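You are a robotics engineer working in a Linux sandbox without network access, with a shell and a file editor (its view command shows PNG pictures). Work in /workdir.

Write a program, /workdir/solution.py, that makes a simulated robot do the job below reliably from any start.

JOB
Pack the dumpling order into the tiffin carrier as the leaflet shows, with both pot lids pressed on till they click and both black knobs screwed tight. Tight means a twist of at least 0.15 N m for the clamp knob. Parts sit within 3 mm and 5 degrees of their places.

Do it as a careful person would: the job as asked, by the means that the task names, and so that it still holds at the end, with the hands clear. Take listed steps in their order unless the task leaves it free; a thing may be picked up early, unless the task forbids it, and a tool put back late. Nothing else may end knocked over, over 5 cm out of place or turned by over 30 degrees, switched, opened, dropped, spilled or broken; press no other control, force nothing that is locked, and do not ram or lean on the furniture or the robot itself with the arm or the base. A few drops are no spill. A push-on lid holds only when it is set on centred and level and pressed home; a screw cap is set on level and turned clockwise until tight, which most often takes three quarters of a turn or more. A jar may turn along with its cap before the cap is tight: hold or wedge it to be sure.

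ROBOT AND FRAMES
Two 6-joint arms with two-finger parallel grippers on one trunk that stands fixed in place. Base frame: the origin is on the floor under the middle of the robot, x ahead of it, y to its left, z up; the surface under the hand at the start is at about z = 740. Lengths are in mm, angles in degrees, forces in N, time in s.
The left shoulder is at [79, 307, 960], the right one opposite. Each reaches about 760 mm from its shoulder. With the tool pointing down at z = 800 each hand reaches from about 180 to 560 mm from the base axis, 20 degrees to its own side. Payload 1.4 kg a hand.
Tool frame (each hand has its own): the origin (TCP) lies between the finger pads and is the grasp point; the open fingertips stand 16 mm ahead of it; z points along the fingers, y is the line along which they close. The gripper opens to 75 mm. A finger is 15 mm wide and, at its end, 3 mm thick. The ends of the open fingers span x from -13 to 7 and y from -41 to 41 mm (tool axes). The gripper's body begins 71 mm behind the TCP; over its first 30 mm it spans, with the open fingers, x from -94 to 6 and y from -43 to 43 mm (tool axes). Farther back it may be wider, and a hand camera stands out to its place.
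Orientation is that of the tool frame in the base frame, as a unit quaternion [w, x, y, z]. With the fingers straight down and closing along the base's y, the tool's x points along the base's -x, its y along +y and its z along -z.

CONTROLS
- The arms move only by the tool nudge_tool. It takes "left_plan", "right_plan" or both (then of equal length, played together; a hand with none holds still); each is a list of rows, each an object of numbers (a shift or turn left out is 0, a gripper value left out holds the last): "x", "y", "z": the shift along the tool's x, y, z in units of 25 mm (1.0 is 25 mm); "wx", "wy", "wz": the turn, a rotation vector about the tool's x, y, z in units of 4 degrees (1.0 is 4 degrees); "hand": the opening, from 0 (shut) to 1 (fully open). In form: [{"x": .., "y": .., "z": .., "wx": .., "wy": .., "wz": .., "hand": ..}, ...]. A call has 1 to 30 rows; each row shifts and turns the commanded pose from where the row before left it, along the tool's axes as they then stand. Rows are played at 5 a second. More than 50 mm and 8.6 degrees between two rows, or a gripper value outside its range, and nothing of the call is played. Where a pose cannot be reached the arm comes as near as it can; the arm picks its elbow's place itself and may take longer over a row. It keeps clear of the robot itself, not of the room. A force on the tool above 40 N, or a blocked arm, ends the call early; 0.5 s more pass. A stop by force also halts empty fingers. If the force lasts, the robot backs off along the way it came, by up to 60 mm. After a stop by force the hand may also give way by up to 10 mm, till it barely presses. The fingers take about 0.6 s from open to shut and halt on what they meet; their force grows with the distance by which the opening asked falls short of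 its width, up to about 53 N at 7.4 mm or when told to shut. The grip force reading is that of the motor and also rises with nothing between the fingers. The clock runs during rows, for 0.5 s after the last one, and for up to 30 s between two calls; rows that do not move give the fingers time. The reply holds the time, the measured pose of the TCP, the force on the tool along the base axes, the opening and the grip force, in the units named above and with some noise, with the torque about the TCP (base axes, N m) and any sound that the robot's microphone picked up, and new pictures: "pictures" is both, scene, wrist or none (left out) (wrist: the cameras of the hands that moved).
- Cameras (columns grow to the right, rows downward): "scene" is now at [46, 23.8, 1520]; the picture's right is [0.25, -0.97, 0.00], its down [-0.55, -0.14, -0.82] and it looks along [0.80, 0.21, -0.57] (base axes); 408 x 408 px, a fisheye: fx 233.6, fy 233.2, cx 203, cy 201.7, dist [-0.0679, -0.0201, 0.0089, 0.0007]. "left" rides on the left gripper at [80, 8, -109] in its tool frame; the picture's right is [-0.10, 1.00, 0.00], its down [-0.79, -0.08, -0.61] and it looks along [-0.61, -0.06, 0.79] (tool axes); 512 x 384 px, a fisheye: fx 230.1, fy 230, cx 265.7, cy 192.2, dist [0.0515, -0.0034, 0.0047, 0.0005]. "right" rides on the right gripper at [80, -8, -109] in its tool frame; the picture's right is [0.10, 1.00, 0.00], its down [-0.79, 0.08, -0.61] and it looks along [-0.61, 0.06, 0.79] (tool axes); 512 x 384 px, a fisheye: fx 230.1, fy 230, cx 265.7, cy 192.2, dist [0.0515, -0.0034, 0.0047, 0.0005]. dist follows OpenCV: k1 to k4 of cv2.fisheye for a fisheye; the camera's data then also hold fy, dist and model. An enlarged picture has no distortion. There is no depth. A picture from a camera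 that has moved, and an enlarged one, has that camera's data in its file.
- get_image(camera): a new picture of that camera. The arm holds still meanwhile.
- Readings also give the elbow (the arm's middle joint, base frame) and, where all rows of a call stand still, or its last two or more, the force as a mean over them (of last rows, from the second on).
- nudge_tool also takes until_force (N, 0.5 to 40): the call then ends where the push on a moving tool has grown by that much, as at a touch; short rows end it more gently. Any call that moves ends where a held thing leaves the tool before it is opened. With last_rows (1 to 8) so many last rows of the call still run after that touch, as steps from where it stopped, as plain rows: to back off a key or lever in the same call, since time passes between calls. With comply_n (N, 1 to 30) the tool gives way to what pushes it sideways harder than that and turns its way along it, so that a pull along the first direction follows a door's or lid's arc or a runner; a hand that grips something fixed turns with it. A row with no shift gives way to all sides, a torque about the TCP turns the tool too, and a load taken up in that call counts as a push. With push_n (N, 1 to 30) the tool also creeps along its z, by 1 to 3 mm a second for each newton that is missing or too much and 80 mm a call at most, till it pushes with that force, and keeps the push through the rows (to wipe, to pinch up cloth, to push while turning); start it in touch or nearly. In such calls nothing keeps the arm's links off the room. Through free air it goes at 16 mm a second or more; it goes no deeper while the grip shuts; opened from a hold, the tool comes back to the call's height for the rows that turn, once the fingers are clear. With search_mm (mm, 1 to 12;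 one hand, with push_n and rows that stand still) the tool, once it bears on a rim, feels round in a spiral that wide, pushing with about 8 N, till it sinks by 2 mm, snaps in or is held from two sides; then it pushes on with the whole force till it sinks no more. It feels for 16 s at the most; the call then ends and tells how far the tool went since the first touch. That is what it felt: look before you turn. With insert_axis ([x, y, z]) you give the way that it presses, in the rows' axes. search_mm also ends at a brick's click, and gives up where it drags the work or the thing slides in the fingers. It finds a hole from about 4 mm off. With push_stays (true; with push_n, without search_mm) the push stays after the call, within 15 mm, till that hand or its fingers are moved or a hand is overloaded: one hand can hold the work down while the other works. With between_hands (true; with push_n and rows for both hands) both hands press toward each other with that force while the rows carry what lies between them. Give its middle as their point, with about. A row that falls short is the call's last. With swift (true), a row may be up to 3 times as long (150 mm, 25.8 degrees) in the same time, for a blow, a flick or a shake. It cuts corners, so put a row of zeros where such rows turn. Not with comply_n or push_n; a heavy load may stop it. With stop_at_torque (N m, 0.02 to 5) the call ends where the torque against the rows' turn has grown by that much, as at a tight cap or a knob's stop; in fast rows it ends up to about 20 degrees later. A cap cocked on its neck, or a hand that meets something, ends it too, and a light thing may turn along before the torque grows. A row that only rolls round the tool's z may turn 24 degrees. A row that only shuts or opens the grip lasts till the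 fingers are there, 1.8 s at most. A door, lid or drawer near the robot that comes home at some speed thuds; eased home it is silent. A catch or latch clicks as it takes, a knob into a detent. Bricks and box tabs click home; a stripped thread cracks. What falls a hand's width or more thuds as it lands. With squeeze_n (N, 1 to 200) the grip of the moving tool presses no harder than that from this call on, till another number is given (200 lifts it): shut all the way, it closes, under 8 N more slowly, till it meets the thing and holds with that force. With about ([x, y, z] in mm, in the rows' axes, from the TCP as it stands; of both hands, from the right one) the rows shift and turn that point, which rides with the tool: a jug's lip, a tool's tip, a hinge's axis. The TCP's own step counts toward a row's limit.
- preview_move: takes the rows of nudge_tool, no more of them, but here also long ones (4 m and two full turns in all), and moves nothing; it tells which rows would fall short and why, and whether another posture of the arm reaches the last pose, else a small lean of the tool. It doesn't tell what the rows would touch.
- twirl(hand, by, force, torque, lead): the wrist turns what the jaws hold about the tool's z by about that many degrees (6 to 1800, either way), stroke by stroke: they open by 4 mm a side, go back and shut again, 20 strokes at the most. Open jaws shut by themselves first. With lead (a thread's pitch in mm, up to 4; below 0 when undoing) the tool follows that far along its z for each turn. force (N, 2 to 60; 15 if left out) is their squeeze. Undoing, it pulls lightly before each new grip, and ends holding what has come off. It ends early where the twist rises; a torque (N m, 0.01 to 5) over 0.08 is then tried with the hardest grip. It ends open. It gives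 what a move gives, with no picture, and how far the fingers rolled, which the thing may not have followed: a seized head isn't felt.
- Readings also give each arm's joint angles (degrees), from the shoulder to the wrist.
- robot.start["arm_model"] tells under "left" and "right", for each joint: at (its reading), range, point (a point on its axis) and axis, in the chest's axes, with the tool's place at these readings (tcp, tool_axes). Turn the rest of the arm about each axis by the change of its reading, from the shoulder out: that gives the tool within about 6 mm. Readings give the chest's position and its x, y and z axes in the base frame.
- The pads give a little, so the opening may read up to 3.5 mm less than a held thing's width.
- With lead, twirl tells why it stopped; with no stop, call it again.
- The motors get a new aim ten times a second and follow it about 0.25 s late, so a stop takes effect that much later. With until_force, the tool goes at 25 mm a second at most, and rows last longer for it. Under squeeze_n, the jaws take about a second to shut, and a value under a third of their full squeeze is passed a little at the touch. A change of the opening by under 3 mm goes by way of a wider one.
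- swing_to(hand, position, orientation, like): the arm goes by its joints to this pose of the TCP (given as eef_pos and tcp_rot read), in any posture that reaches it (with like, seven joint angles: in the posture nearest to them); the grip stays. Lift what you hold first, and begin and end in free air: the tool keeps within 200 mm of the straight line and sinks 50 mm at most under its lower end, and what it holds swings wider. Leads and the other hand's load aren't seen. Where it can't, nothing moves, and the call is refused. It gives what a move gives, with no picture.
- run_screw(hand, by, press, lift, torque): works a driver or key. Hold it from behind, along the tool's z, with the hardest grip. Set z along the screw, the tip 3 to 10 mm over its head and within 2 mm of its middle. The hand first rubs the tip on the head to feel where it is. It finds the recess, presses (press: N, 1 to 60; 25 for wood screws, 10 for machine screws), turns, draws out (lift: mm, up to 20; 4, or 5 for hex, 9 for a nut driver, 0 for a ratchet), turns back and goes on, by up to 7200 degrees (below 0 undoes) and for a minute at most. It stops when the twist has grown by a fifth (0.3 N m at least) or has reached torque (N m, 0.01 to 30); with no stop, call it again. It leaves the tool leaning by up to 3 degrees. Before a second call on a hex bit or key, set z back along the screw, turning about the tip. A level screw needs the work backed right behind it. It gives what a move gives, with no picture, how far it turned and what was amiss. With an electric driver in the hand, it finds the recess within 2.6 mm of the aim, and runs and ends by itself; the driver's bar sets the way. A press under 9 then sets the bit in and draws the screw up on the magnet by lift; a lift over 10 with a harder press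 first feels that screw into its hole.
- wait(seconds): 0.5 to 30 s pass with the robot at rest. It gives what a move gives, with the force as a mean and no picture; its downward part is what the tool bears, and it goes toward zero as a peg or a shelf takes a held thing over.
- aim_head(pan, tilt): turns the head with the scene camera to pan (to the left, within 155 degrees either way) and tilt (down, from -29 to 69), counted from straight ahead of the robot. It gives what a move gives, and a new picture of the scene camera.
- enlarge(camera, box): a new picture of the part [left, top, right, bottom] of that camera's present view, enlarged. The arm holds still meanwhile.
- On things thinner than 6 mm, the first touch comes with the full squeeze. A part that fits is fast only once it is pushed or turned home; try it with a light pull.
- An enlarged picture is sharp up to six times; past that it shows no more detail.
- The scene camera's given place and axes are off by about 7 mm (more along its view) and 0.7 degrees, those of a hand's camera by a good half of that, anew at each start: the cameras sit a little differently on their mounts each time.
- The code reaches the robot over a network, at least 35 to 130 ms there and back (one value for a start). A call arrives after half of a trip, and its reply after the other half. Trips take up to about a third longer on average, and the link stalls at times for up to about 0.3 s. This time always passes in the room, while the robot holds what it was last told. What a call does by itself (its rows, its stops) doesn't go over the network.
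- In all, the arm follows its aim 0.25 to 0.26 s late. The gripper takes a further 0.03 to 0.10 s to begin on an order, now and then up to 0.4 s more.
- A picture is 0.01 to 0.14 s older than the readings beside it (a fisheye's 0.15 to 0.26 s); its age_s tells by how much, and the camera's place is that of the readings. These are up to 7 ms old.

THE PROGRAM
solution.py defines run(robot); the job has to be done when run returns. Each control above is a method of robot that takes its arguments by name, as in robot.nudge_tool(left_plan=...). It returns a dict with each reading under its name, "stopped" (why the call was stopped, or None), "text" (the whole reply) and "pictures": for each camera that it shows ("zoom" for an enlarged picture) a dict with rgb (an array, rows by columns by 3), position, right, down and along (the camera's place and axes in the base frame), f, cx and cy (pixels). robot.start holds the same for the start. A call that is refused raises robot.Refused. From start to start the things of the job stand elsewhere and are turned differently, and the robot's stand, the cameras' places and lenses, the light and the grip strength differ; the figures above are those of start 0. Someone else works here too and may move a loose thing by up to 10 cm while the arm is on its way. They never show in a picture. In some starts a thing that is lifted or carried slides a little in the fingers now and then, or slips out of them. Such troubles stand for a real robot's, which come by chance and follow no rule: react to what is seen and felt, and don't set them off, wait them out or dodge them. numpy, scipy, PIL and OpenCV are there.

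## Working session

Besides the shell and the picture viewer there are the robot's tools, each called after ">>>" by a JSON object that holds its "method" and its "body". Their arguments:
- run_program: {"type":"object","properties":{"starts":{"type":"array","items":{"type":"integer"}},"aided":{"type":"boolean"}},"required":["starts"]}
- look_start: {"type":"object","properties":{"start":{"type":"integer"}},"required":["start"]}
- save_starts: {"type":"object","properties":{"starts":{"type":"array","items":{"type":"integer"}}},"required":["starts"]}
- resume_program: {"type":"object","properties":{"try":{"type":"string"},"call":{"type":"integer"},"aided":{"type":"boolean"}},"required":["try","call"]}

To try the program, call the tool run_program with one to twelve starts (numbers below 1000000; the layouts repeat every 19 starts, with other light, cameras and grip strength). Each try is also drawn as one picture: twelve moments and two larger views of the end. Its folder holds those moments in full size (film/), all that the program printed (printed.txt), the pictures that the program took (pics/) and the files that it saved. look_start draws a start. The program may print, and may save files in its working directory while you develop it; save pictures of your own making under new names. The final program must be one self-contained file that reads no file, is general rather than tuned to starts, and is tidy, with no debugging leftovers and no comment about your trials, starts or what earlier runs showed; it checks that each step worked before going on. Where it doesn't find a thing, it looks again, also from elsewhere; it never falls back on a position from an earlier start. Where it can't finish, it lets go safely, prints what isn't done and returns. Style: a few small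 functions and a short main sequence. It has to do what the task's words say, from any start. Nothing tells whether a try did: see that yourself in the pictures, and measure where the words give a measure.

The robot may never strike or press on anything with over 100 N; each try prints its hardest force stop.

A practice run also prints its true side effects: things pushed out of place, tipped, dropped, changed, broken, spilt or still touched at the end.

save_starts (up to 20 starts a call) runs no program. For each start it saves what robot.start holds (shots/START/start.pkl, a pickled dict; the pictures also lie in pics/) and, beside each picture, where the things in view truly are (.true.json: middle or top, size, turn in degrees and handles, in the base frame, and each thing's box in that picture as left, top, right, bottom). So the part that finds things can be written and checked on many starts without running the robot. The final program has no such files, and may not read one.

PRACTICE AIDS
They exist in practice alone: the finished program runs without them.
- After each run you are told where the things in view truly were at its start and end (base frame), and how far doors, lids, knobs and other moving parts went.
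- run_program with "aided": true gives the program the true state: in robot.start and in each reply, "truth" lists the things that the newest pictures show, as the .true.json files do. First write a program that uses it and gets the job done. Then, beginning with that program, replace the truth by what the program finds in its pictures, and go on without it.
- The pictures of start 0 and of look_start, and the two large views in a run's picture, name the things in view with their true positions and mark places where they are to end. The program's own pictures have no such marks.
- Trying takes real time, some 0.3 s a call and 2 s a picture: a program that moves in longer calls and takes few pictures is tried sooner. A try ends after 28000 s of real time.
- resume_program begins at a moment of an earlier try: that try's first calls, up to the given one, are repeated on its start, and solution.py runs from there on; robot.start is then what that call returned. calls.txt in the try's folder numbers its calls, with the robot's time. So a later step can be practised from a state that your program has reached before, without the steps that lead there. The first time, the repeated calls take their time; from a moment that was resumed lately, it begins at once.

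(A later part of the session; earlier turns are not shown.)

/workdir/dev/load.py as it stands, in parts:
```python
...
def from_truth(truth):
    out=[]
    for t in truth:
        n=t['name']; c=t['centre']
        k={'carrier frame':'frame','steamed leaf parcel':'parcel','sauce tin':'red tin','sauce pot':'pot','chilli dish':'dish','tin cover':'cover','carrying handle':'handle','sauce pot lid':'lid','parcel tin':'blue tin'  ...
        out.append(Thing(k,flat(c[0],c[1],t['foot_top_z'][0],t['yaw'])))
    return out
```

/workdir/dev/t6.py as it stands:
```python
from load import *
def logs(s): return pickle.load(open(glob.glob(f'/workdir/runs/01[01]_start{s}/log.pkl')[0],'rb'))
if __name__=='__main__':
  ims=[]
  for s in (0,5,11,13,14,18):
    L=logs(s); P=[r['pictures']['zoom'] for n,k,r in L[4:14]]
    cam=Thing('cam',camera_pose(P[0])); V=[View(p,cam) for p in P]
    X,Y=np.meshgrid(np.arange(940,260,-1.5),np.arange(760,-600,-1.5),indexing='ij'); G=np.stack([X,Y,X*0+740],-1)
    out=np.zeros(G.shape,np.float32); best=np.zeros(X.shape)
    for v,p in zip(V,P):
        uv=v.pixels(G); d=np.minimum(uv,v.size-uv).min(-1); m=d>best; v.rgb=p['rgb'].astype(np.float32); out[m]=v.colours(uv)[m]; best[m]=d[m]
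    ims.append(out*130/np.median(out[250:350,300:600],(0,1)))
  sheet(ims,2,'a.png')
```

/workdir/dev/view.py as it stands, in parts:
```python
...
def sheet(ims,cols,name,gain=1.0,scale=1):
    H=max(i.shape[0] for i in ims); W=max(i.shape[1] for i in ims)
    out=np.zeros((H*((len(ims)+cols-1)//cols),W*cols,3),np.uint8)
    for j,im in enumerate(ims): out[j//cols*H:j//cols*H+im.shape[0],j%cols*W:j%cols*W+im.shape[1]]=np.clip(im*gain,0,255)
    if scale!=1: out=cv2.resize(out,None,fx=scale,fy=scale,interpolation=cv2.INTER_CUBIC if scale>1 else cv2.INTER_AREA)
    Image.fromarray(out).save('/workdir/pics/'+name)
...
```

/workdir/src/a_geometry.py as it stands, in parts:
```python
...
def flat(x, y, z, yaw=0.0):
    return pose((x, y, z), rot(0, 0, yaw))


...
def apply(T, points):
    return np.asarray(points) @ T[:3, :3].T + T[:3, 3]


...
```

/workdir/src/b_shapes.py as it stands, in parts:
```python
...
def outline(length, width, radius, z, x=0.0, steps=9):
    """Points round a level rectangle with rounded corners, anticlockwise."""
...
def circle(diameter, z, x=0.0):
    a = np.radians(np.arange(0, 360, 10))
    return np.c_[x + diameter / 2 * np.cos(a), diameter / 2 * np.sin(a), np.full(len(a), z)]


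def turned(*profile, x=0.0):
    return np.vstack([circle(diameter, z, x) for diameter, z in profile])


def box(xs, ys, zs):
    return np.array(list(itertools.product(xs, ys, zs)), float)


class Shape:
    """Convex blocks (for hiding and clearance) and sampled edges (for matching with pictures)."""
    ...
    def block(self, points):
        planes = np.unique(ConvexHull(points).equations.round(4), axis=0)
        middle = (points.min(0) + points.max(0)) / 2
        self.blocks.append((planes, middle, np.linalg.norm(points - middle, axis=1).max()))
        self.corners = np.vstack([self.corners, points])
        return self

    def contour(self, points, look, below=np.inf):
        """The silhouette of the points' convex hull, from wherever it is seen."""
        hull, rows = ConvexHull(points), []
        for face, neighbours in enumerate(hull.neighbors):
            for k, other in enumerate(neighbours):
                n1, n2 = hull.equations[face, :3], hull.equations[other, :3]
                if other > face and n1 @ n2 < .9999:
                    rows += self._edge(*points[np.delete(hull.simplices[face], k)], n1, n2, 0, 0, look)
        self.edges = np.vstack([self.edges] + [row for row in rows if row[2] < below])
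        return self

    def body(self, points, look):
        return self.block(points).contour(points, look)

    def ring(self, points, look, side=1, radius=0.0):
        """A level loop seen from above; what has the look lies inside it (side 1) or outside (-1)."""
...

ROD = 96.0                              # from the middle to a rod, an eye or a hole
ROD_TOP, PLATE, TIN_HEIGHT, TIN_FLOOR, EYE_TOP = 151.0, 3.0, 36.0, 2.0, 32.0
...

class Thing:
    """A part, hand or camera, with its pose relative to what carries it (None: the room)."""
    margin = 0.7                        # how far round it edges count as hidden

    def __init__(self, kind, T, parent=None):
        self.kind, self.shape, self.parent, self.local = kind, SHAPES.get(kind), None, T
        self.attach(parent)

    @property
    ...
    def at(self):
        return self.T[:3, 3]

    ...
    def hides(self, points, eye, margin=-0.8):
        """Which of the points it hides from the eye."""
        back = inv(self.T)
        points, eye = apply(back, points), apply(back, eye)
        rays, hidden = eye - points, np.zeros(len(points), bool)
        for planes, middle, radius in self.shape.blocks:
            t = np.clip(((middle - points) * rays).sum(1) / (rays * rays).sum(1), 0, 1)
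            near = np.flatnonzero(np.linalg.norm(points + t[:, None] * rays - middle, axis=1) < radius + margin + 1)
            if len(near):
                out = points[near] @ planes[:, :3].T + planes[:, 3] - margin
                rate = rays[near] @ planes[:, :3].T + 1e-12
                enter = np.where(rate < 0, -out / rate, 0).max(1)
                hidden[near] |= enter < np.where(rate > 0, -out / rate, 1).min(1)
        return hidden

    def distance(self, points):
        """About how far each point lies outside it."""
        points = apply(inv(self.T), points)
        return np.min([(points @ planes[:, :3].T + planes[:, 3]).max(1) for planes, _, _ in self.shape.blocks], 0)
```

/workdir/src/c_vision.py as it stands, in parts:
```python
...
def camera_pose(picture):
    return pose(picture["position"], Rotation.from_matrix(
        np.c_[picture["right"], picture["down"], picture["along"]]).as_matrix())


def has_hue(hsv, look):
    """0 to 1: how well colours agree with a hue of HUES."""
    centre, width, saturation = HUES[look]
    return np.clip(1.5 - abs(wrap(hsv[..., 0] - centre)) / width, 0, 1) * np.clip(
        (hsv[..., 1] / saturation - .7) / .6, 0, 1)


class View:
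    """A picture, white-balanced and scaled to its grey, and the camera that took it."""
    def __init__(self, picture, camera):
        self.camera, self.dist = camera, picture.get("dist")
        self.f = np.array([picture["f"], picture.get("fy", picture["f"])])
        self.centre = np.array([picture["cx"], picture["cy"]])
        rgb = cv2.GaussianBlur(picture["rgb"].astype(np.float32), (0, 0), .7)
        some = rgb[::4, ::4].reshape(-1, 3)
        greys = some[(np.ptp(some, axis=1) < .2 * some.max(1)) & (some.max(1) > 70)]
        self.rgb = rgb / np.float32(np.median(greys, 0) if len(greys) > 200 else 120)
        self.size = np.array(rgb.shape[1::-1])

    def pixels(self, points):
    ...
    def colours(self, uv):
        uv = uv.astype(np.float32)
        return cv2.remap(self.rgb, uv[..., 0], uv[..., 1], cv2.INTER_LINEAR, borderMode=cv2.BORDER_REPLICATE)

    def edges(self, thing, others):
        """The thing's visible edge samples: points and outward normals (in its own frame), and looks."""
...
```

View /workdir/pics/a.png

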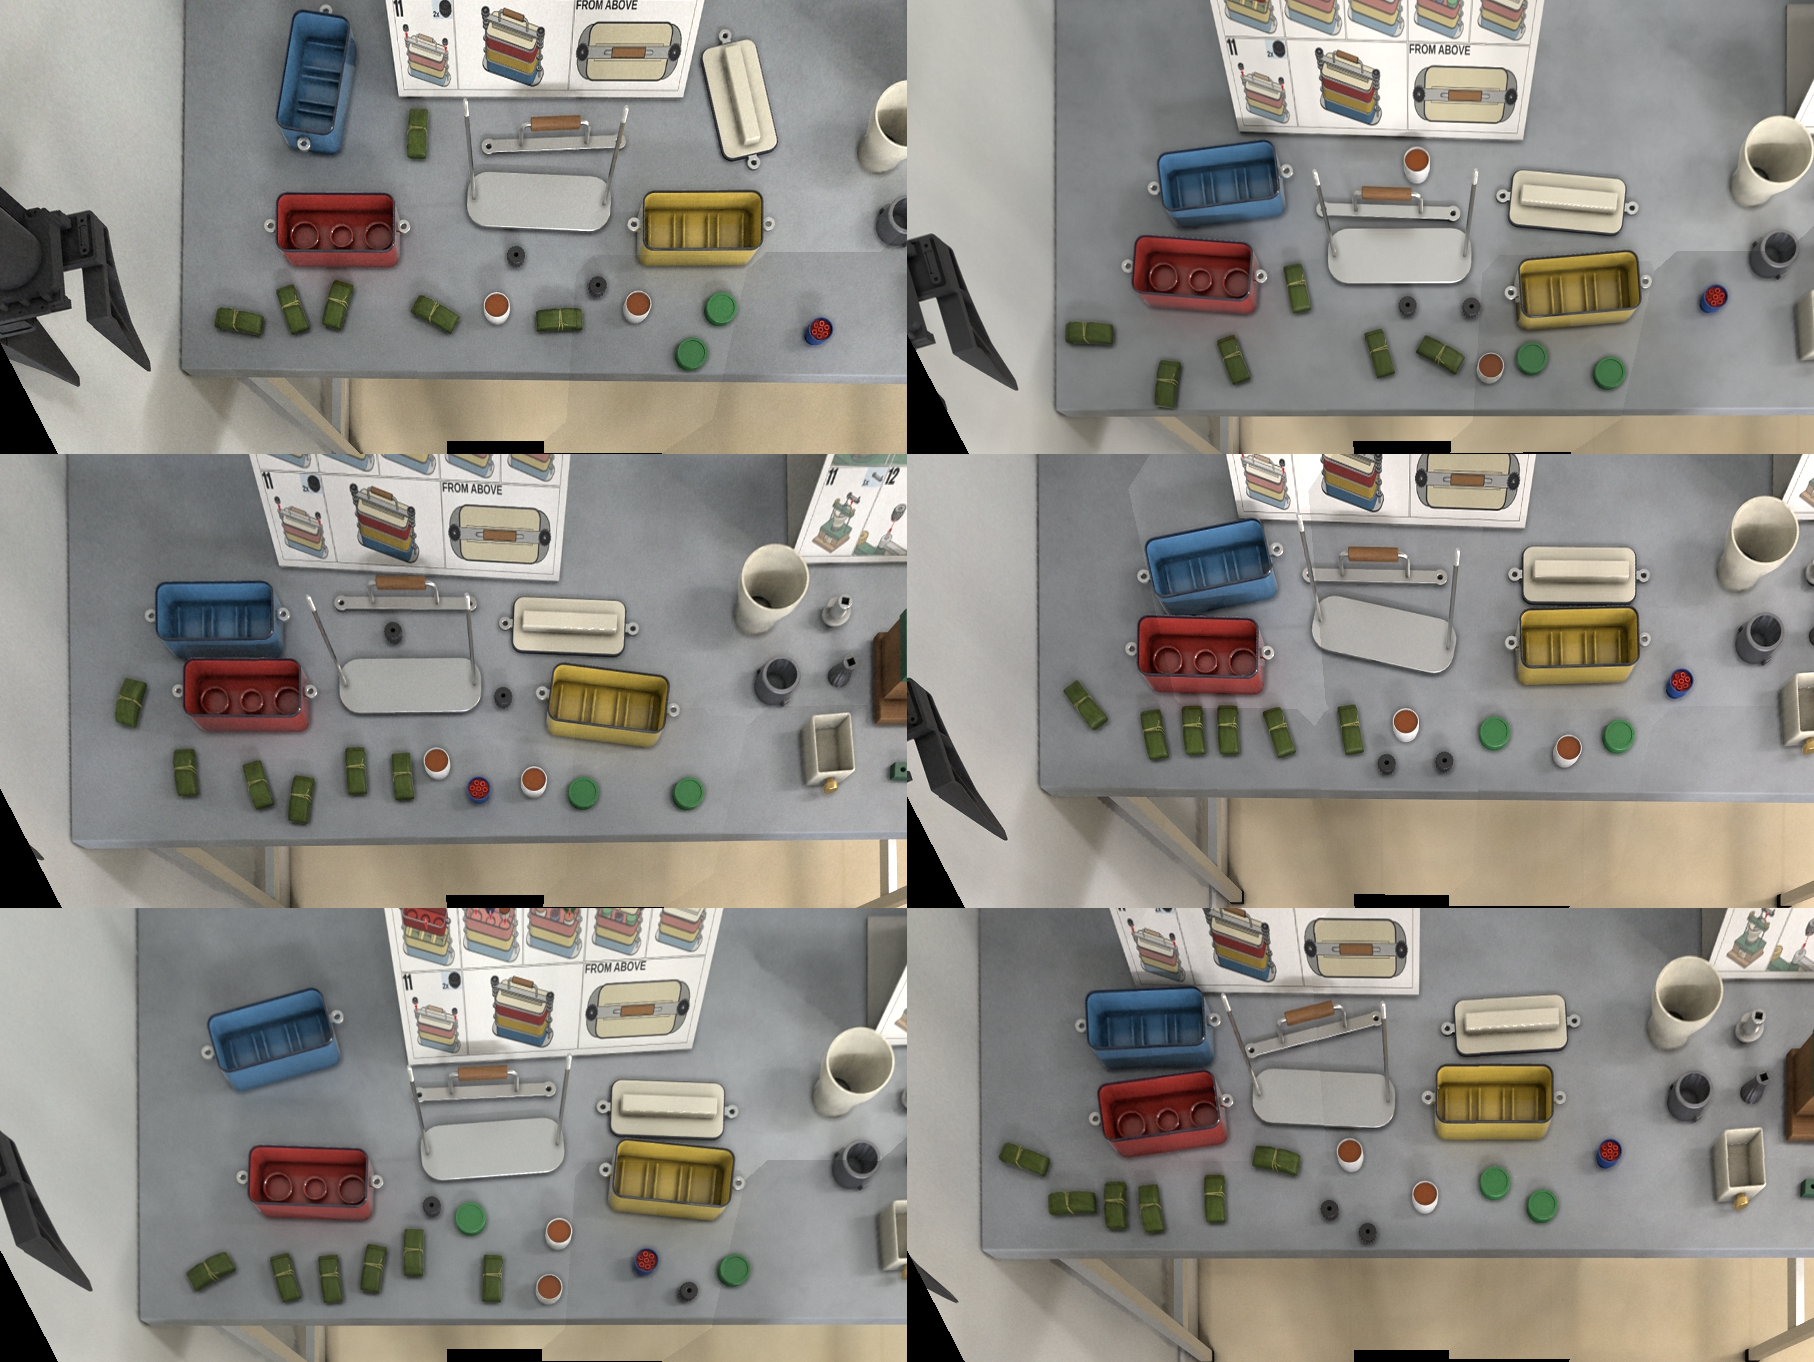

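```bash
cd /workdir; rm -f /tmp/groups3.pkl; python3 - <<'E'
s=open('src/b_shapes.py').read()
a=s.index('ROD = 96.0'); b=s.index('class Thing')
new='''ROD, ROD_TOP = 96.0, 151.0              # from the middle to a rod or an eye; a rod's height
PLATE, TIN_HEIGHT, TIN_FLOOR, EYE_TOP, RIDGE, STRAP = 4.0, 35.3, 2.0, 27.0, 14.0, 3.0
BAYS, RINGS = (-49.0, 49.0, 0.0), (-53.0, 53.0)


def with_eyes(shape, diameter, low, high):
    for x in (-ROD, ROD):
        shape.block(turned((diameter, low), (diameter, high), x=x)[::3]).ring(circle(6.8, high, x), "light", -1)
        shape.contour(turned((diameter, max(low, high - 2.5)), (diameter, high), x=x), "light",
                      where=lambda p: abs(p[0]) > 91)
    return shape


def tin_shape(colour):
    shape = Shape().block(box((-80, 80), (-37, 37), (0, TIN_FLOOR)))
    outer, inner = outline(170, 84, 16, 0, steps=3), outline(165, 79, 13.5, 0, steps=3)
    for k in range(len(outer)):
        foot = np.vstack([outer[[k - 1, k]], inner[[k - 1, k]]])
        shape.block(np.vstack([foot, foot + TIN_HEIGHT * UP]))
    shape.contour(np.vstack([outline(167.3, 81.1, 15, z) for z in (0, 34)]), colour, where=lambda p: p[2] < 30)
    rim = outline(167.7, 81.6, 14.8, 33.9)
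    shape.ring(rim, colour, 1, -1.4).ring(rim, "dark", 1, 1.4)
    return with_eyes(shape, 18.6, EYE_TOP - 3, EYE_TOP)


def frame_shape():
    shape = Shape().block(np.vstack([outline(212, 80.5, 31, z, steps=4) for z in (0, PLATE)]))
    shape.ring(outline(212, 80.5, 31, PLATE), "light")
    for x in (-ROD, ROD):
        rod = turned((5.8, PLATE), (5.8, ROD_TOP - 2.5), (4, ROD_TOP - .3), x=x)
        shape.block(rod[::3]).contour(rod, "any")
    return shape


def cover_shape():
    shape = Shape().block(np.vstack([outline(170, 84, 16, z, steps=3) for z in (0, 2.5)]))
    shape.block(box((-75, 75), (-11.5, 11.5), (2.5, RIDGE))).ring(outline(166.3, 80.4, 14.6, 2.7), "light")
    shape.contour(np.vstack([outline(170.5, 85, 16.5, z) for z in (.5, 3)]), "dark")
    return with_eyes(shape, 18.3, 0, 2.5)


def handle_shape():
    shape = Shape().block(box((-88, 88), (-9.3, 9.3), (0, STRAP))).block(box((-51, 51), (-2.5, 2.5), (STRAP, 37)))
    shape.contour(box((-86, 86), (-9.3, 9.3), (2.5, STRAP)), "light", where=lambda p: abs(p[0]) < 85)
    shape.body(turned((14.4, -34), (14.4, 34))[:, ::-1] + (0, 0, 34.7), "wood")
    return with_eyes(shape, 20.7, 0, STRAP)


def parcel_shape():
    layers = [(64, 22, 3, 0), (67.4, 27, 3, 4), (67, 27.7, 3, 8), (62, 26.5, 3, 12), (51, 20.6, 3, 14.5)]
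    shape = Shape().block(np.vstack([outline(*layer, steps=2) for layer in layers[::2]]))
    return shape.contour(np.vstack([outline(*layer, steps=3) for layer in layers]), "leaf")


def round_shape(look, *profile, sunk=0.0):
    """A turned part; sunk lowers its block's top below a ring that is seen there."""
    points = turned(*profile)
    shape = Shape(0).contour(points, look)
    return shape.block(np.minimum(points, (99, 99, profile[-1][1] - sunk))[::3])


SHAPES = {
    "frame": frame_shape(), "blue tin": tin_shape("blue"), "yellow tin": tin_shape("yellow"),
    "red tin": tin_shape("red"), "cover": cover_shape(), "handle": handle_shape(), "parcel": parcel_shape(),
    "pot": round_shape("any", (33.3, 0), (38.2, 8.6), (38.2, 21.4), sunk=1).ring(circle(33.8, 21), "sauce"),
    "dish": round_shape("navy", (25.5, 0), (35, 10), (35, 20)),
    "lid": round_shape("green", (44.7, 0), (45, 8.6), (44, 9.5)),
    "knob": round_shape("dark", (18.7, 0), (25.7, 5.6), (25.7, 13.4)),
}


def hand_shape(width):
    """The gripper in its tool frame, opened to this width."""
    shape = Shape().block(box((-94, 6), (-43, 43), (-101, -71))).block(box((-74, -14), (-30, 30), (-175, -101)))
    tip, knee, root = box((-7, 7), (0, 3), [16]), box((-22, 8), (0, 7), [-12]), box((-70, 8), (0, 26), [-71])
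    for side, piece in itertools.product((-1, 1), (np.vstack([tip, knee]), np.vstack([knee, root]))):
        shape.block((piece + (0, width / 2, 0)) * (1, side, 1))
    return shape


def fingertips_shape(width):
    """The outline of the two fingertips as their camera sees it."""
    tip = np.vstack([box((-2.7, 7.9), (-1, 1.6), [11.6]), box((-20.6, 8), [-.7], [-8]), box((-8, 8), [5.1], [-8])])
    shape = Shape().block(box((-40, 40), (-40, 40), (0, 1)))
    for side in (-1, 1):
        shape.contour((tip + (0, width / 2, 0)) * (1, side, 1), "dark", where=lambda p: p[2] > -7)
    return shape


'''
s=s[:a]+new+s[b:]
s=s.replace('''def contour(self, points, look, below=np.inf):
        """The silhouette of the points' convex hull, from wherever it is seen."""''','''def contour(self, points, look, where=lambda point: True):
        """The silhouette of the points' convex hull, from wherever it is seen."""''').replace("if row[2] < below]","if where(row)]")
s=s.replace('''        self.blocks.append((planes, middle, np.linalg.norm(points - middle, axis=1).max()))
''','''        self.blocks.append((points, planes, middle, np.linalg.norm(points - middle, axis=1).max()))
''').replace("for planes, middle, radius in self.shape.blocks","for _, planes, middle, radius in self.shape.blocks").replace("for planes, _, _ in self.shape.blocks","for _, planes, _, _ in self.shape.blocks")
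open('src/b_shapes.py','w').write(s)
E
cat > src/d_survey.py <<'E'
# ---------------------------------------------------------------- finding things on the table

# For each kind: how many there are, and the look, length, width and height of the patch it makes from above.
KIT = {"blue tin": (1, "blue", 170, 105, 18), "yellow tin": (1, "yellow", 170, 105, 18),
       "red tin": (1, "red", 170, 105, 18), "cover": (1, "pale", 166, 80, 3), "frame": (1, "light", 200, 78, 4),
       "handle": (1, "wood", 68, 18, 35), "parcel": (6, "leaf", 70, 32, 8), "pot": (2, "sauce", 32, 32, 21),
       "dish": (1, "dish", 38, 38, 13), "lid": (2, "green", 46, 46, 6), "knob": (2, "dark", 27, 27, 8)}
CELL, CORNER, CELLS = 2.0, np.array([260.0, -620.0]), (350, 690)     # the grid of the top view


def level(shift, turn):
    """The freedom (see fit) of a thing that lies flat."""
    return np.array([shift, shift, 0, 0, 0, turn])


def patch(length, width, yaw, size):
    u, v = np.moveaxis((np.indices((size, size)).T - size // 2) * CELL @ rot(0, 0, yaw)[:2, :2], -1, 0)
    inside = np.hypot(u, v) < length / 2 if length == width else (abs(u) < length / 2) & (abs(v) < width / 2)
    return inside.T.astype(np.float32)


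def strongest_line(image):
    """The nearly level line across the image where it rises most, as its row at each column."""
    rise = np.clip(ndimage.gaussian_filter1d(image, 1.5, axis=0, order=1), 0, .03)
    columns = np.arange(image.shape[1])
    lines = np.arange(20, len(image) - 20)[:, None, None] + np.outer(np.linspace(-.05, .05, 21), columns - columns.mean())
    totals = rise[lines.round().astype(int), columns].sum(-1)
    return lines[np.unravel_index(totals.argmax(), totals.shape)]


class TopView:
    """The scene camera's views laid out on the table's plane, in units of the table's own grey."""

    def __init__(self, views):
        self.views, self.eye = views, views[0].camera.at
        self.xy = np.moveaxis(np.indices(CELLS), 0, -1) * CELL + CORNER
        points = np.dstack([self.xy, np.full(CELLS, TABLE)])
        rgb, depth = np.zeros((*CELLS, 3), np.float32), np.zeros(CELLS)
        for view in views:
            uv = view.pixels(points)
            inside = np.minimum(uv, view.size - uv).min(-1)
            rgb[inside > depth], depth = view.colours(uv)[inside > depth], np.maximum(inside, depth)
        self.seen = depth > 0
        self.hsv = cv2.cvtColor(rgb / np.median(rgb[100:220, 150:500], (0, 1)), cv2.COLOR_RGB2HSV)
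        self.front = CORNER[0] + CELL * strongest_line(-self.hsv[:130, 200:450, 1]).max() + 10
        self.wall = CORNER[1] + CELL * (500 + strongest_line(self.hsv[100:260, 500:, 2].T).min())
        white = ndimage.binary_fill_holes((self.evidence("light") > .9) | ~self.seen) & self.seen
        self.table = (self.xy[..., 0] > self.front - 10) & (self.xy[..., 1] < self.wall + 5) & self.seen
        self.leaflets = ndimage.binary_opening(white & self.table, np.ones((12, 110)))

    def evidence(self, look):
        _, saturation, value = np.moveaxis(self.hsv, -1, 0)
        if look == "dish":
            return np.maximum(self.evidence("navy"), self.evidence("red") * .7)
        if look == "dark":
            return np.clip((.75 - value) / .15, 0, 1) * (saturation < .25)
        if look in ("light", "pale"):
            return np.clip((value - (1.08 if look == "light" else 1.2)) / .15, 0, 1) * (saturation < .3)
        return has_hue(self.hsv, look)

    def candidates(self, kind, z, taken):
        """Poses, best first, at which a thing of this kind may stand at height z."""
        count, look, length, width, height = KIT[kind]
        scale = (self.eye[2] - TABLE) / (self.eye[2] - z - height)
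        evidence = np.float32(self.evidence(look) * (self.table & ~self.leaflets & ~taken))
        yaws, size = np.arange(0, 180 if length > width else 1, 7.5), int((length * scale + 60) / CELL) | 1
        scores = []
        for yaw in yaws:
            inner, outer = (patch(length * scale + rim, width * scale + rim, yaw, size) for rim in (0, 20))
            scores.append(cv2.filter2D(evidence, -1, inner / inner.sum() - .6 * (outer - inner) / (outer - inner).sum()))
        best, yaw = np.max(scores, 0), yaws[np.argmax(scores, 0)]
        for _ in range(count + 3):
            cell = np.unravel_index(best.argmax(), CELLS)
            if best[cell] < .2:
                return
            yield flat(*(self.eye[:2] + (self.xy[cell] - self.eye[:2]) / scale), z, yaw[cell])
            best[np.linalg.norm(self.xy - self.xy[cell], axis=-1) < .45 * (width + length / 2)] = 0

    def covered(self, things, rim):
        """The cells that these things hide."""
        mask = np.zeros(CELLS, np.uint8)
        for thing in things:
            for points, *_ in thing.shape.blocks:
                rays = apply(thing.T, points) - self.eye
                cells = (self.eye[:2] + rays[:, :2] * (TABLE - self.eye[2]) / rays[:, 2:] - CORNER) / CELL
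                cv2.fillConvexPoly(mask, cv2.convexHull(cells[:, ::-1].round().astype(np.int32)), 1)
        return ndimage.distance_transform_edt(mask == 0) * CELL <= rim if mask.any() else mask > 0

    def find(self, kind, count, known, z=TABLE):
        """Up to count things of this kind, besides the known ones, each checked against its edges."""
        rated = []
        for T in self.candidates(kind, z, self.covered(known, 0)):
            thing = Thing(kind, T)
            freedom = level(10, 10 * bool(thing.shape.period))
            share, seen = fit(self.views, [thing], known + [thing], {thing: freedom}, 10)[thing]
            if share < .7:
                share, seen = fit(self.views, [thing], known + [thing], {thing: freedom}, 6)[thing]
            if share > .45 and seen > 12 and all(np.linalg.norm(thing.at - t.at) > 20 for _, t in rated):
                rated.append((share, thing))
            if sum(share > .7 for share, _ in rated) >= count:
                break
        return [thing for _, thing in sorted(rated, key=lambda pair: -pair[0])[:count]]

    def strangers(self, known):
        """Blocks round whatever else is on the table, each as high as its patch allows."""
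        odd = (abs(self.hsv[..., 2] - .95) > .35) | (self.hsv[..., 1] > .3)
        odd = ndimage.binary_opening(odd & self.table & ~self.covered(known, 10), np.ones((6, 6))) | self.leaflets
        labels, count = ndimage.label(ndimage.binary_closing(odd, np.ones((5, 5))))
        shape = Shape().block(box((0, 1100), (self.wall, self.wall + 200), (TABLE, 1700)))
        for xy in (self.xy[labels == k + 1] for k in range(count)):
            if len(xy) > 80 and xy[:, 0].max() > self.front + 25 and xy[:, 1].min() < self.wall - 25:
                height = min(1.3 * np.ptp(xy, axis=0).max(), 400)
                shape.block(np.array([(*p, TABLE + z) for p in xy[ConvexHull(xy).vertices] for z in (0, height)]))
        stranger = Thing("room", np.eye(4))
        stranger.shape = shape
        return stranger


E
cat > dev/t7.py <<'E'
from t6 import *
import load
of=load.fit; 
ims=[]; S=eval(sys.argv[1]); W={}
for s in S:
    L=logs(s); P=[r['pictures']['zoom'] for n,k,r in L[4:14]]; t0=time.time()
    cam=Thing('cam',camera_pose(P[0])); V=[View(p,cam) for p in P]; top=TopView(V); known=[]
    for kind,(n,*_) in KIT.items():
        f=top.find(kind,n,known); known+=f
        if len(f)<n: print('  missing',kind,n-len(f))
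    t1=time.time(); c0=cam.T
    for _ in range(2): sh=fit(V,known,known,{cam:[1,1,9,.7,.7,.1],**{t:level(20,3) for t in known}},3)
    top=TopView(V); room=top.strangers(known); W[s]=([(t.kind,t.T) for t in known],top.front,top.wall,[b[0] for b in room.shape.blocks])
    tr=from_truth(L[3][2]['truth']); A=np.array([t.at[:2] for t in tr]); B=np.array([min((k for k in known if k.kind==t.kind),key=lambda k:np.linalg.norm(k.at-t.at)).at[:2] for t in tr])
    a,b=(A-A.mean(0))@[1,1j],(B-B.mean(0))@[1,1j]; z=(b.conj()@a)/(b.conj()@b)
    print(s,'t %.1f %.1f'%(t1-t0,time.time()-t1),'front %.0f wall %.0f'%(top.front,top.wall),'cam',gap(c0,cam.T)[2:5],'off',(B-A).mean(0),'scale %.4f res %.1f'%(abs(z),abs(a-b*z/abs(z)).max()),'low',[(t.kind,round(float(v[0]),2)) for t,v in sh.items() if v[0]<.72])
    im=np.clip(cv2.cvtColor(top.hsv,cv2.COLOR_HSV2RGB)*130,0,255).astype(np.uint8); im[top.leaflets]//=2
    for m,c in ((top.covered(known,0),(255,0,255)),(top.table,(0,255,255))): im[m&~ndimage.binary_erosion(m)]=c
    for pts,*_ in room.shape.blocks[1:]: cv2.polylines(im,[cv2.convexHull(((pts[:,:2]-CORNER)/CELL)[:,::-1].astype(np.int32))],True,(255,255,0))
    ims.append(im[::-1,::-1])
sheet(ims,3,'a.png',scale=.9)
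if len(S)==19: pickle.dump(W,open('worlds.pkl','wb'))
E
cd dev; OMP_NUM_THREADS=1 python3 t7.py "range(19)"
```

```text
0 t 4.0 2.5 front 378 wall 491 cam [-0.9   0.52  0.42] off [-1.32 -2.72] scale 0.9983 res 14.1 low [('blue tin', 0.47)]
  missing frame 1Traceback (most recent call last):
  File "/workdir/dev/t7.py", line 14, in <module>
    tr=from_truth(L[3][2]['truth']); A=np.array([t.at[:2] for t in tr]); B=np.array([min((k for k in known if k.kind==t.kind),key=lambda k:np.linalg.norm(k.at-t.at)).at[:2] for t in tr])
                                                                                     ~~~^^^^^^^^^^^^^^^^^^^^^^^^^^^^^^^^^^^^^^^^^^^^^^^^^^^^^^^^^^^^^^^^^^^^^^^^^^^^^
ValueError: min() iterable argument is empty
```

View /workdir/pics/a.png

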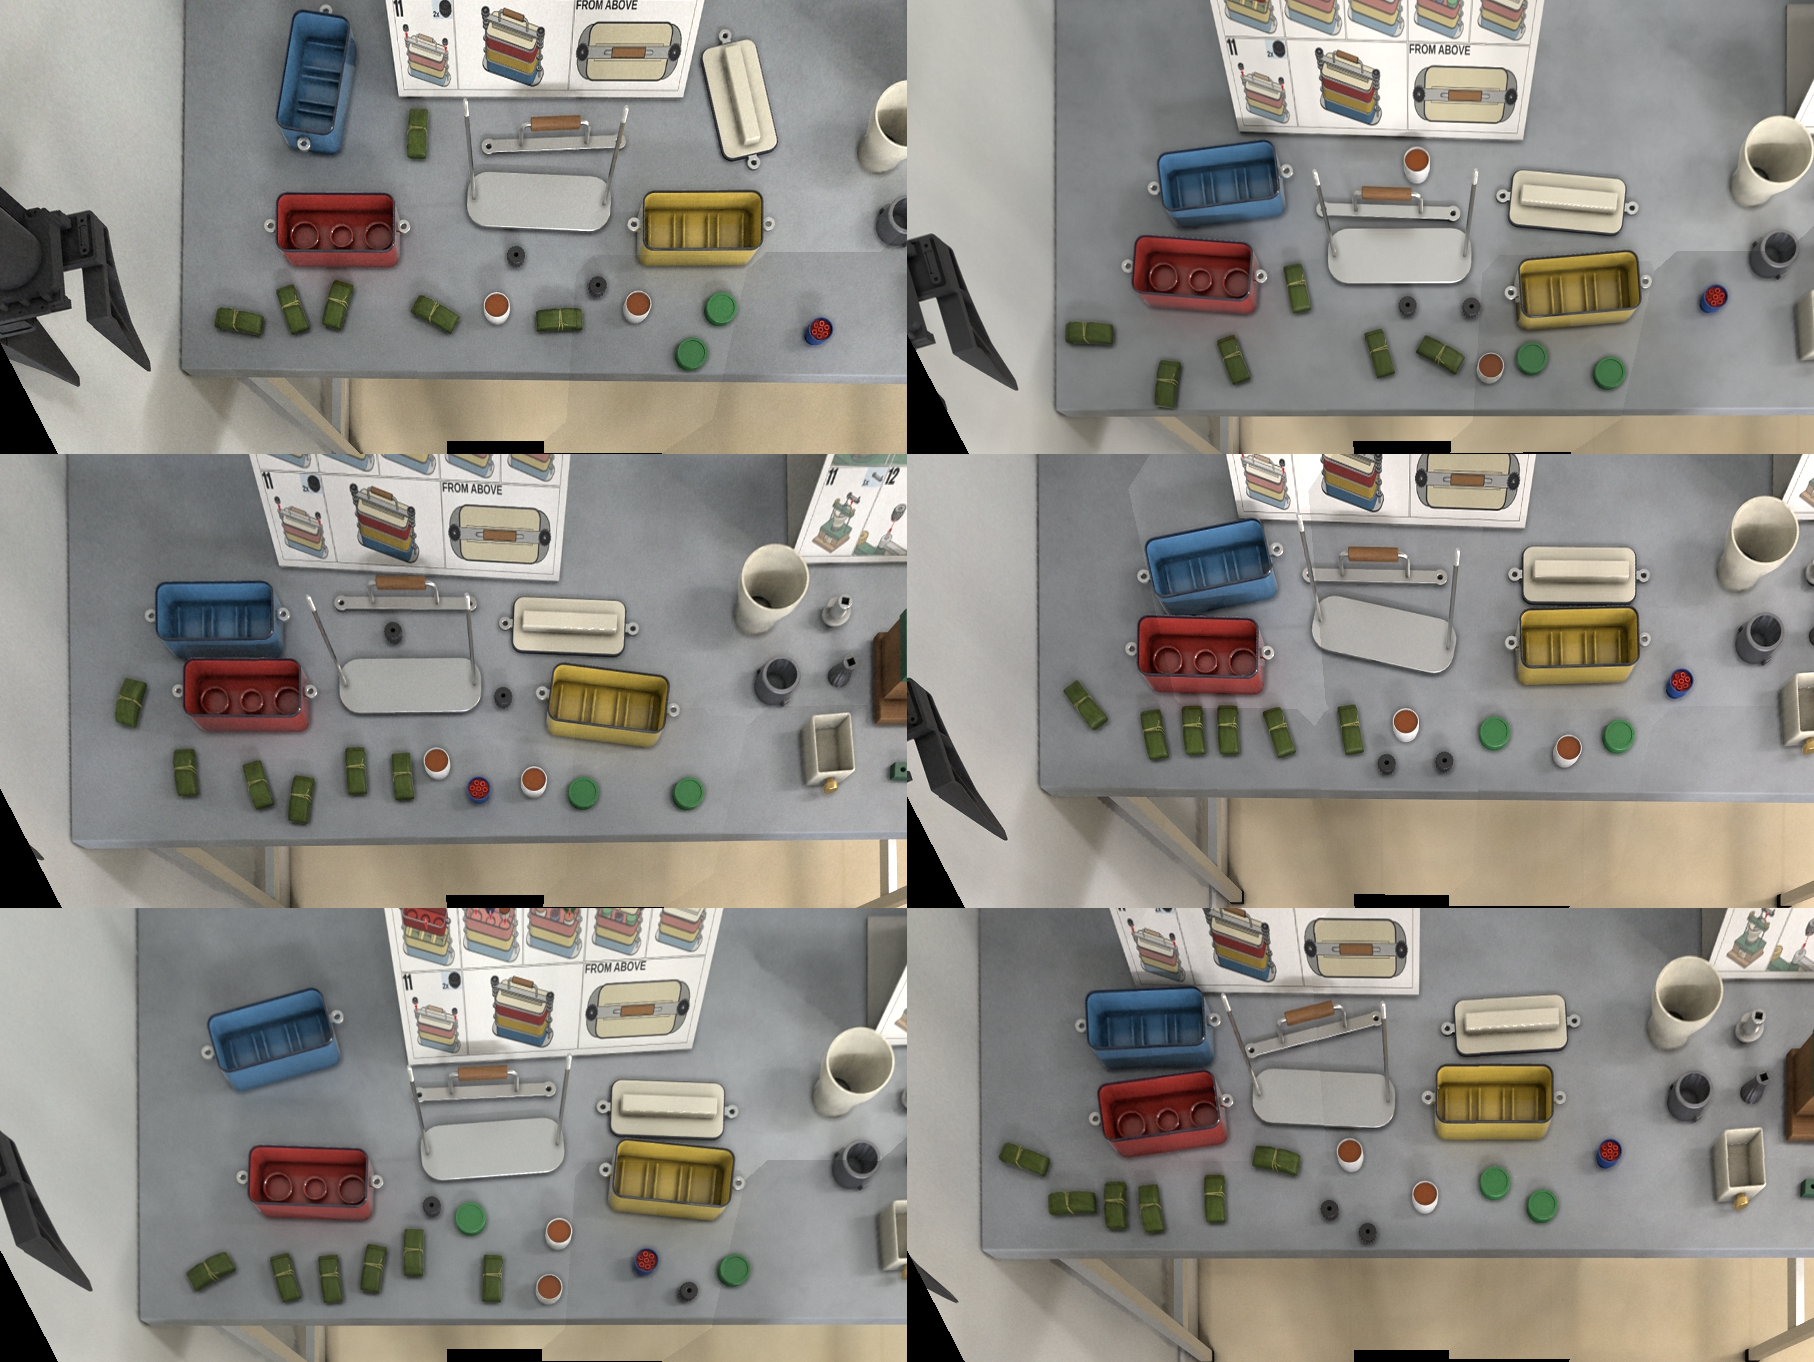

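```bash
cd /workdir/dev; cat > t8.py <<'E'
from t6 import *
ims=[]
for s in range(19):
    L=logs(s); P=[r['pictures']['zoom'] for n,k,r in L[4:14]]
    cam=Thing('cam',camera_pose(P[0])); V=[View(p,cam) for p in P]; top=TopView(V)
    f=from_truth(L[3][2]['truth'])[0]; i,j=((f.at[:2]-CORNER)/CELL).astype(int)
    im=np.clip(cv2.cvtColor(top.hsv,cv2.COLOR_HSV2RGB)*130,0,255).astype(np.uint8); im[top.leaflets]//=2
    ims.append(im[i-50:i+120,j-90:j+90][::-1,::-1]); print(s,'%.2f'%np.median(top.hsv[i-10:i+10,j-30:j+30,2]),end=' | ')
sheet(ims,7,'a.png',scale=1.3)
E
OMP_NUM_THREADS=1 python3 t8.py
```

```text
0 1.31 | 1 1.11 | 2 1.24 | 3 1.18 | 4 1.18 | 5 1.57 | 6 1.20 | 7 1.24 | 8 1.29 | 9 1.17 | 10 1.12 | 11 1.16 | 12 1.13 | 13 1.24 | 14 1.22 | 15 1.09 | 16 1.21 | 17 1.53 | 18 1.17 | 
```

View /workdir/pics/a.png

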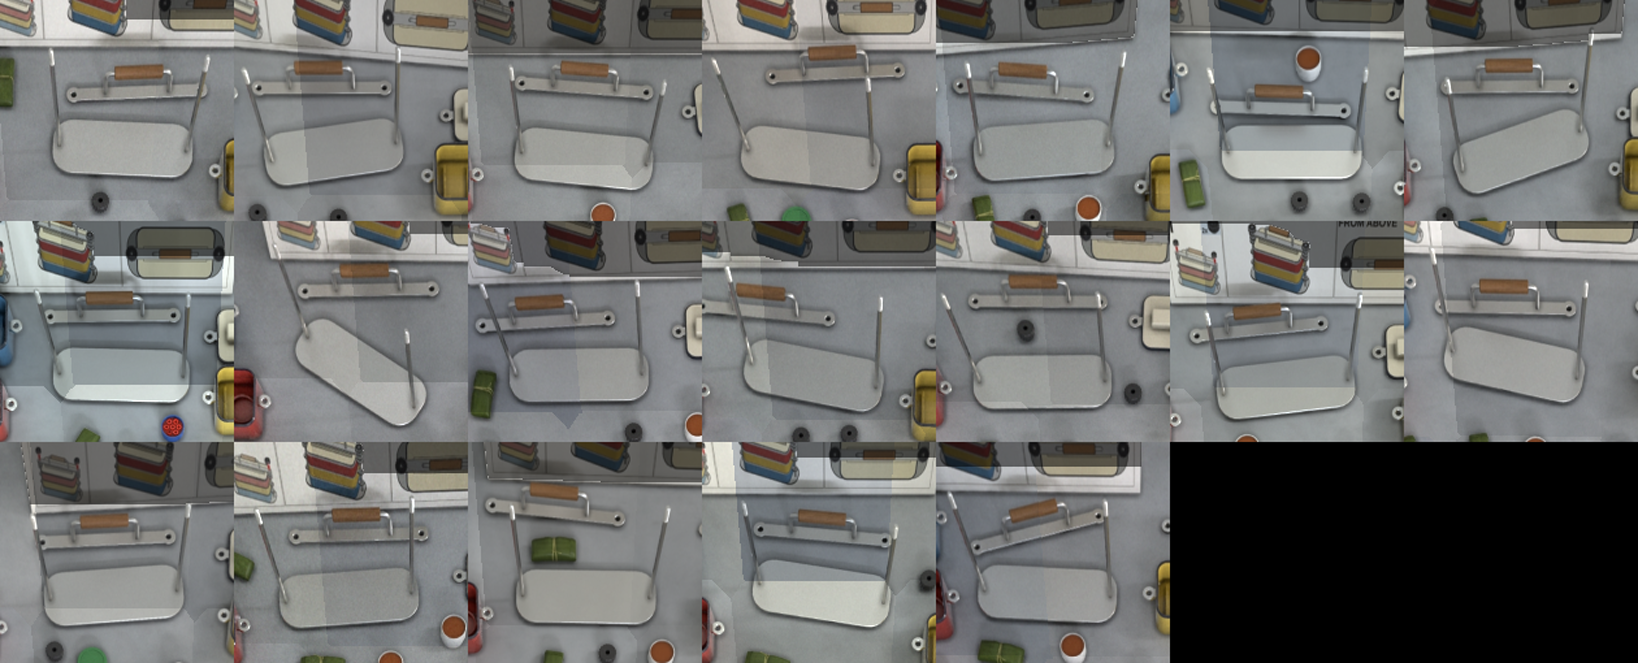

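```bash
cd /workdir; python3 - <<'E'
s=open('src/c_vision.py').read()
s=s.replace('''        self.rgb = rgb / np.float32(np.median(greys, 0) if len(greys) > 200 else 120)
''','''        self.grey = np.float32(np.median(greys, 0) if len(greys) > 200 else 120)
        self.rgb = rgb / self.grey
''')
open('src/c_vision.py','w').write(s)
s=open('src/d_survey.py').read()
a=s.index('# For each kind'); b=s.index('CELL, CORNER')
s=s[:a]+'''# For each kind: how many there are; the look, length and width of the patch it makes, and the heights that this spans.
KIT = {"blue tin": (1, "blue", 166, 80, (0, 34)), "yellow tin": (1, "yellow", 166, 80, (0, 34)),
       "red tin": (1, "red", 166, 80, (0, 34)), "cover": (1, "light", 166, 80, (3, 3)),
       "parcel": (6, "leaf", 67, 27, (3, 13)), "pot": (2, "sauce", 33, 33, (21, 21)),
       "dish": (1, "dish", 33, 33, (5, 20)), "lid": (2, "green", 45, 45, (1, 9)),
       "handle": (1, "wood", 68, 17, (35, 35)), "frame": (1, "plain", 200, 70, (4, 4)),
       "knob": (2, "dark", 25, 25, (4, 13))}
'''+s[b:]
a=s.index('def patch'); b=s.index('def strongest_line')
s=s[:a]+'''def patch(length, width, yaw, smear, size):
    """A template: a rounded rectangle, turned by yaw and drawn out along x as a height is in the top view."""
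    rim = outline(length, width, width / 2 if length == width else width / 4, 0) @ rot(0, 0, yaw).T
    cells = np.vstack([rim + (s * smear / 2, 0, 0) for s in (-1, 1)])[:, 1::-1] / CELL + size // 2
    return cv2.fillConvexPoly(np.zeros((size, size), np.float32), cv2.convexHull(cells.round().astype(np.int32)), 1)


'''+s[b:]
s=s.replace("view.colours(uv)[inside > depth], np","view.colours(uv)[inside > depth] * view.grey, np")
s=s.replace('''        white = ndimage.binary_fill_holes((self.evidence("light") > .9) | ~self.seen) & self.seen
''','').replace('''        self.leaflets = ndimage.binary_opening(white & self.table, np.ones((12, 110)))
''','''        white = cv2.morphologyEx(np.uint8((self.evidence("light") > .9) & self.table), cv2.MORPH_CLOSE, np.ones((3, 61)))
        self.leaflets = np.maximum.accumulate(cv2.morphologyEx(white, cv2.MORPH_OPEN, np.ones((8, 130))), 0) > 0
''')
s=s.replace('''        if look in ("light", "pale"):
            return np.clip((value - (1.08 if look == "light" else 1.2)) / .15, 0, 1) * (saturation < .3)
''','''        if look == "light":
            return np.clip((value - 1.2) / .15, 0, 1) * (saturation < .3)
        if look == "plain":
            return np.clip((.12 - ndimage.morphological_gradient(ndimage.gaussian_filter(value, .7), 3)) / .06, 0, 1)
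''')
a=s.index('        count, look, length, width, height = KIT'); b=s.index('        best, yaw =')
s=s[:a]+'''        count, look, length, width, (low, high) = KIT[kind]
        scale = (self.eye[2] - TABLE) / (self.eye[2] - z - (low + high) / 2)
        evidence = np.float32(self.evidence(look) * (self.table & ~self.leaflets & ~taken))
        yaws, size = np.arange(0, 180 if length > width else 1, 5), int((length * scale + 80) / CELL) | 1
        scores = []
        for yaw in yaws:
            inner, outer = (patch(length * scale + rim, width * scale + rim, yaw, .8 * (high - low), size)
                            for rim in (0, 16))
            scores.append(cv2.filter2D(evidence, -1, inner / inner.sum() - .6 * (outer - inner) / (outer - inner).sum()))
'''+s[b:]
open('src/d_survey.py','w').write(s)
E
cd dev; sed -i 's/tr=from_truth(L\[3\]\[2\]\[.truth.\]);/tr=[t for t in from_truth(L[3][2]["truth"]) if t.kind in [k.kind for k in known]];/' t7.py; OMP_NUM_THREADS=1 python3 t7.py "range(19)"
```

```text
  missing blue tin 1
  missing cover 1
0 t 5.1 1.9 front 376 wall 490 cam [1.08 0.49 0.6 ] off [-4.25 -2.43] scale 0.9997 res 1.4 low []
1 t 4.1 2.1 front 381 wall 611 cam [ 2.61 -0.82  0.1 ] off [-1.9  12.86] scale 1.0000 res 1.2 low []
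2 t 5.1 2.3 front 324 wall 502 cam [ 1.67  0.43 -0.18] off [-4.43  5.09] scale 0.9989 res 1.3 low []
3 t 4.4 2.1 front 366 wall 655 cam [ 4.3  -0.09  0.45] off [-17.25   8.79] scale 1.0024 res 18.7 low [('blue tin', 0.72), ('red tin', 0.43), ('cover', 0.49)]
  missing dish 1
  missing lid 2
4 t 5.7 2.2 front 364 wall 509 cam [ 2.68 -0.18  0.93] off [-13.64  10.72] scale 0.9996 res 1.6 low []
  missing blue tin 1
  missing cover 1
  missing pot 1
  missing handle 1
  missing frame 1
5 t 4.9 1.1 front 323 wall 545 cam [-4.01  0.55  0.14] off [-30.02 -10.19] scale 0.9636 res 283.9 low []
6 t 5.3 2.7 front 424 wall 542 cam [17.59 -0.38  0.77] off [-0.79 -4.79] scale 0.9996 res 1.3 low [('dish', 0.72)]
  missing cover 1
7 t 6.0 2.2 front 328 wall 594 cam [15.08  0.44  0.41] off [ 1.41 -1.81] scale 0.9995 res 1.0 low [('blue tin', 0.71)]
8 t 5.0 2.3 front 318 wall 626 cam [-0.52  0.26  0.69] off [-11.18 -13.96] scale 0.9991 res 1.4 low [('dish', 0.69)]
9 t 4.5 2.4 front 374 wall 647 cam [-2.3  -0.26 -0.19] off [-1.23  2.24] scale 1.0014 res 1.2 low [('blue tin', 0.68)]
10 t 4.8 2.5 front 370 wall 598 cam [-3.7  -0.15 -0.04] off [-4.99  3.02] scale 1.0000 res 0.9 low [('blue tin', 0.69)]
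11 t 4.4 2.3 front 369 wall 663 cam [5.71 0.09 0.28] off [-14.7   14.94] scale 1.0009 res 1.1 low []
12 t 4.2 2.3 front 314 wall 546 cam [-1.1  -0.01 -0.42] off [-13.15  -0.27] scale 1.0007 res 0.8 low []
13 t 5.3 2.2 front 418 wall 544 cam [ 1.27 -0.66  0.95] off [-6.52 -0.43] scale 1.0008 res 1.5 low []
  missing cover 1
14 t 4.4 1.9 front 316 wall 548 cam [ 2.15 -0.05  0.7 ] off [-13.11   2.7 ] scale 0.9989 res 1.5 low [('blue tin', 0.71)]
15 t 4.4 2.4 front 376 wall 599 cam [-2.03  0.05 -0.12] off [-5.39  1.6 ] scale 1.0002 res 1.6 low []
16 t 4.9 2.4 front 374 wall 491 cam [-4.2   0.11  0.02] off [-7.75 -0.11] scale 1.0007 res 1.3 low []
  missing yellow tin 1
  missing red tin 1
  missing cover 1
  missing parcel 4
  missing pot 2
  missing dish 1
  missing lid 2
17 t 5.4 0.8 front 454 wall 544 cam [9.01 0.25 0.58] off [ 81.09 108.6 ] scale 0.7807 res 236.8 low [('parcel', 0.33), ('knob', 0.64)]
18 t 4.4 2.3 front 422 wall 645 cam [ 9.37 -0.39  0.58] off [-5.44  0.11] scale 1.0013 res 1.3 low []
```

```bash
cd /workdir/dev; OMP_NUM_THREADS=1 python3 t7.py "[0,3,4,5,7,17]" >/dev/null
```

```text
(no output)
```

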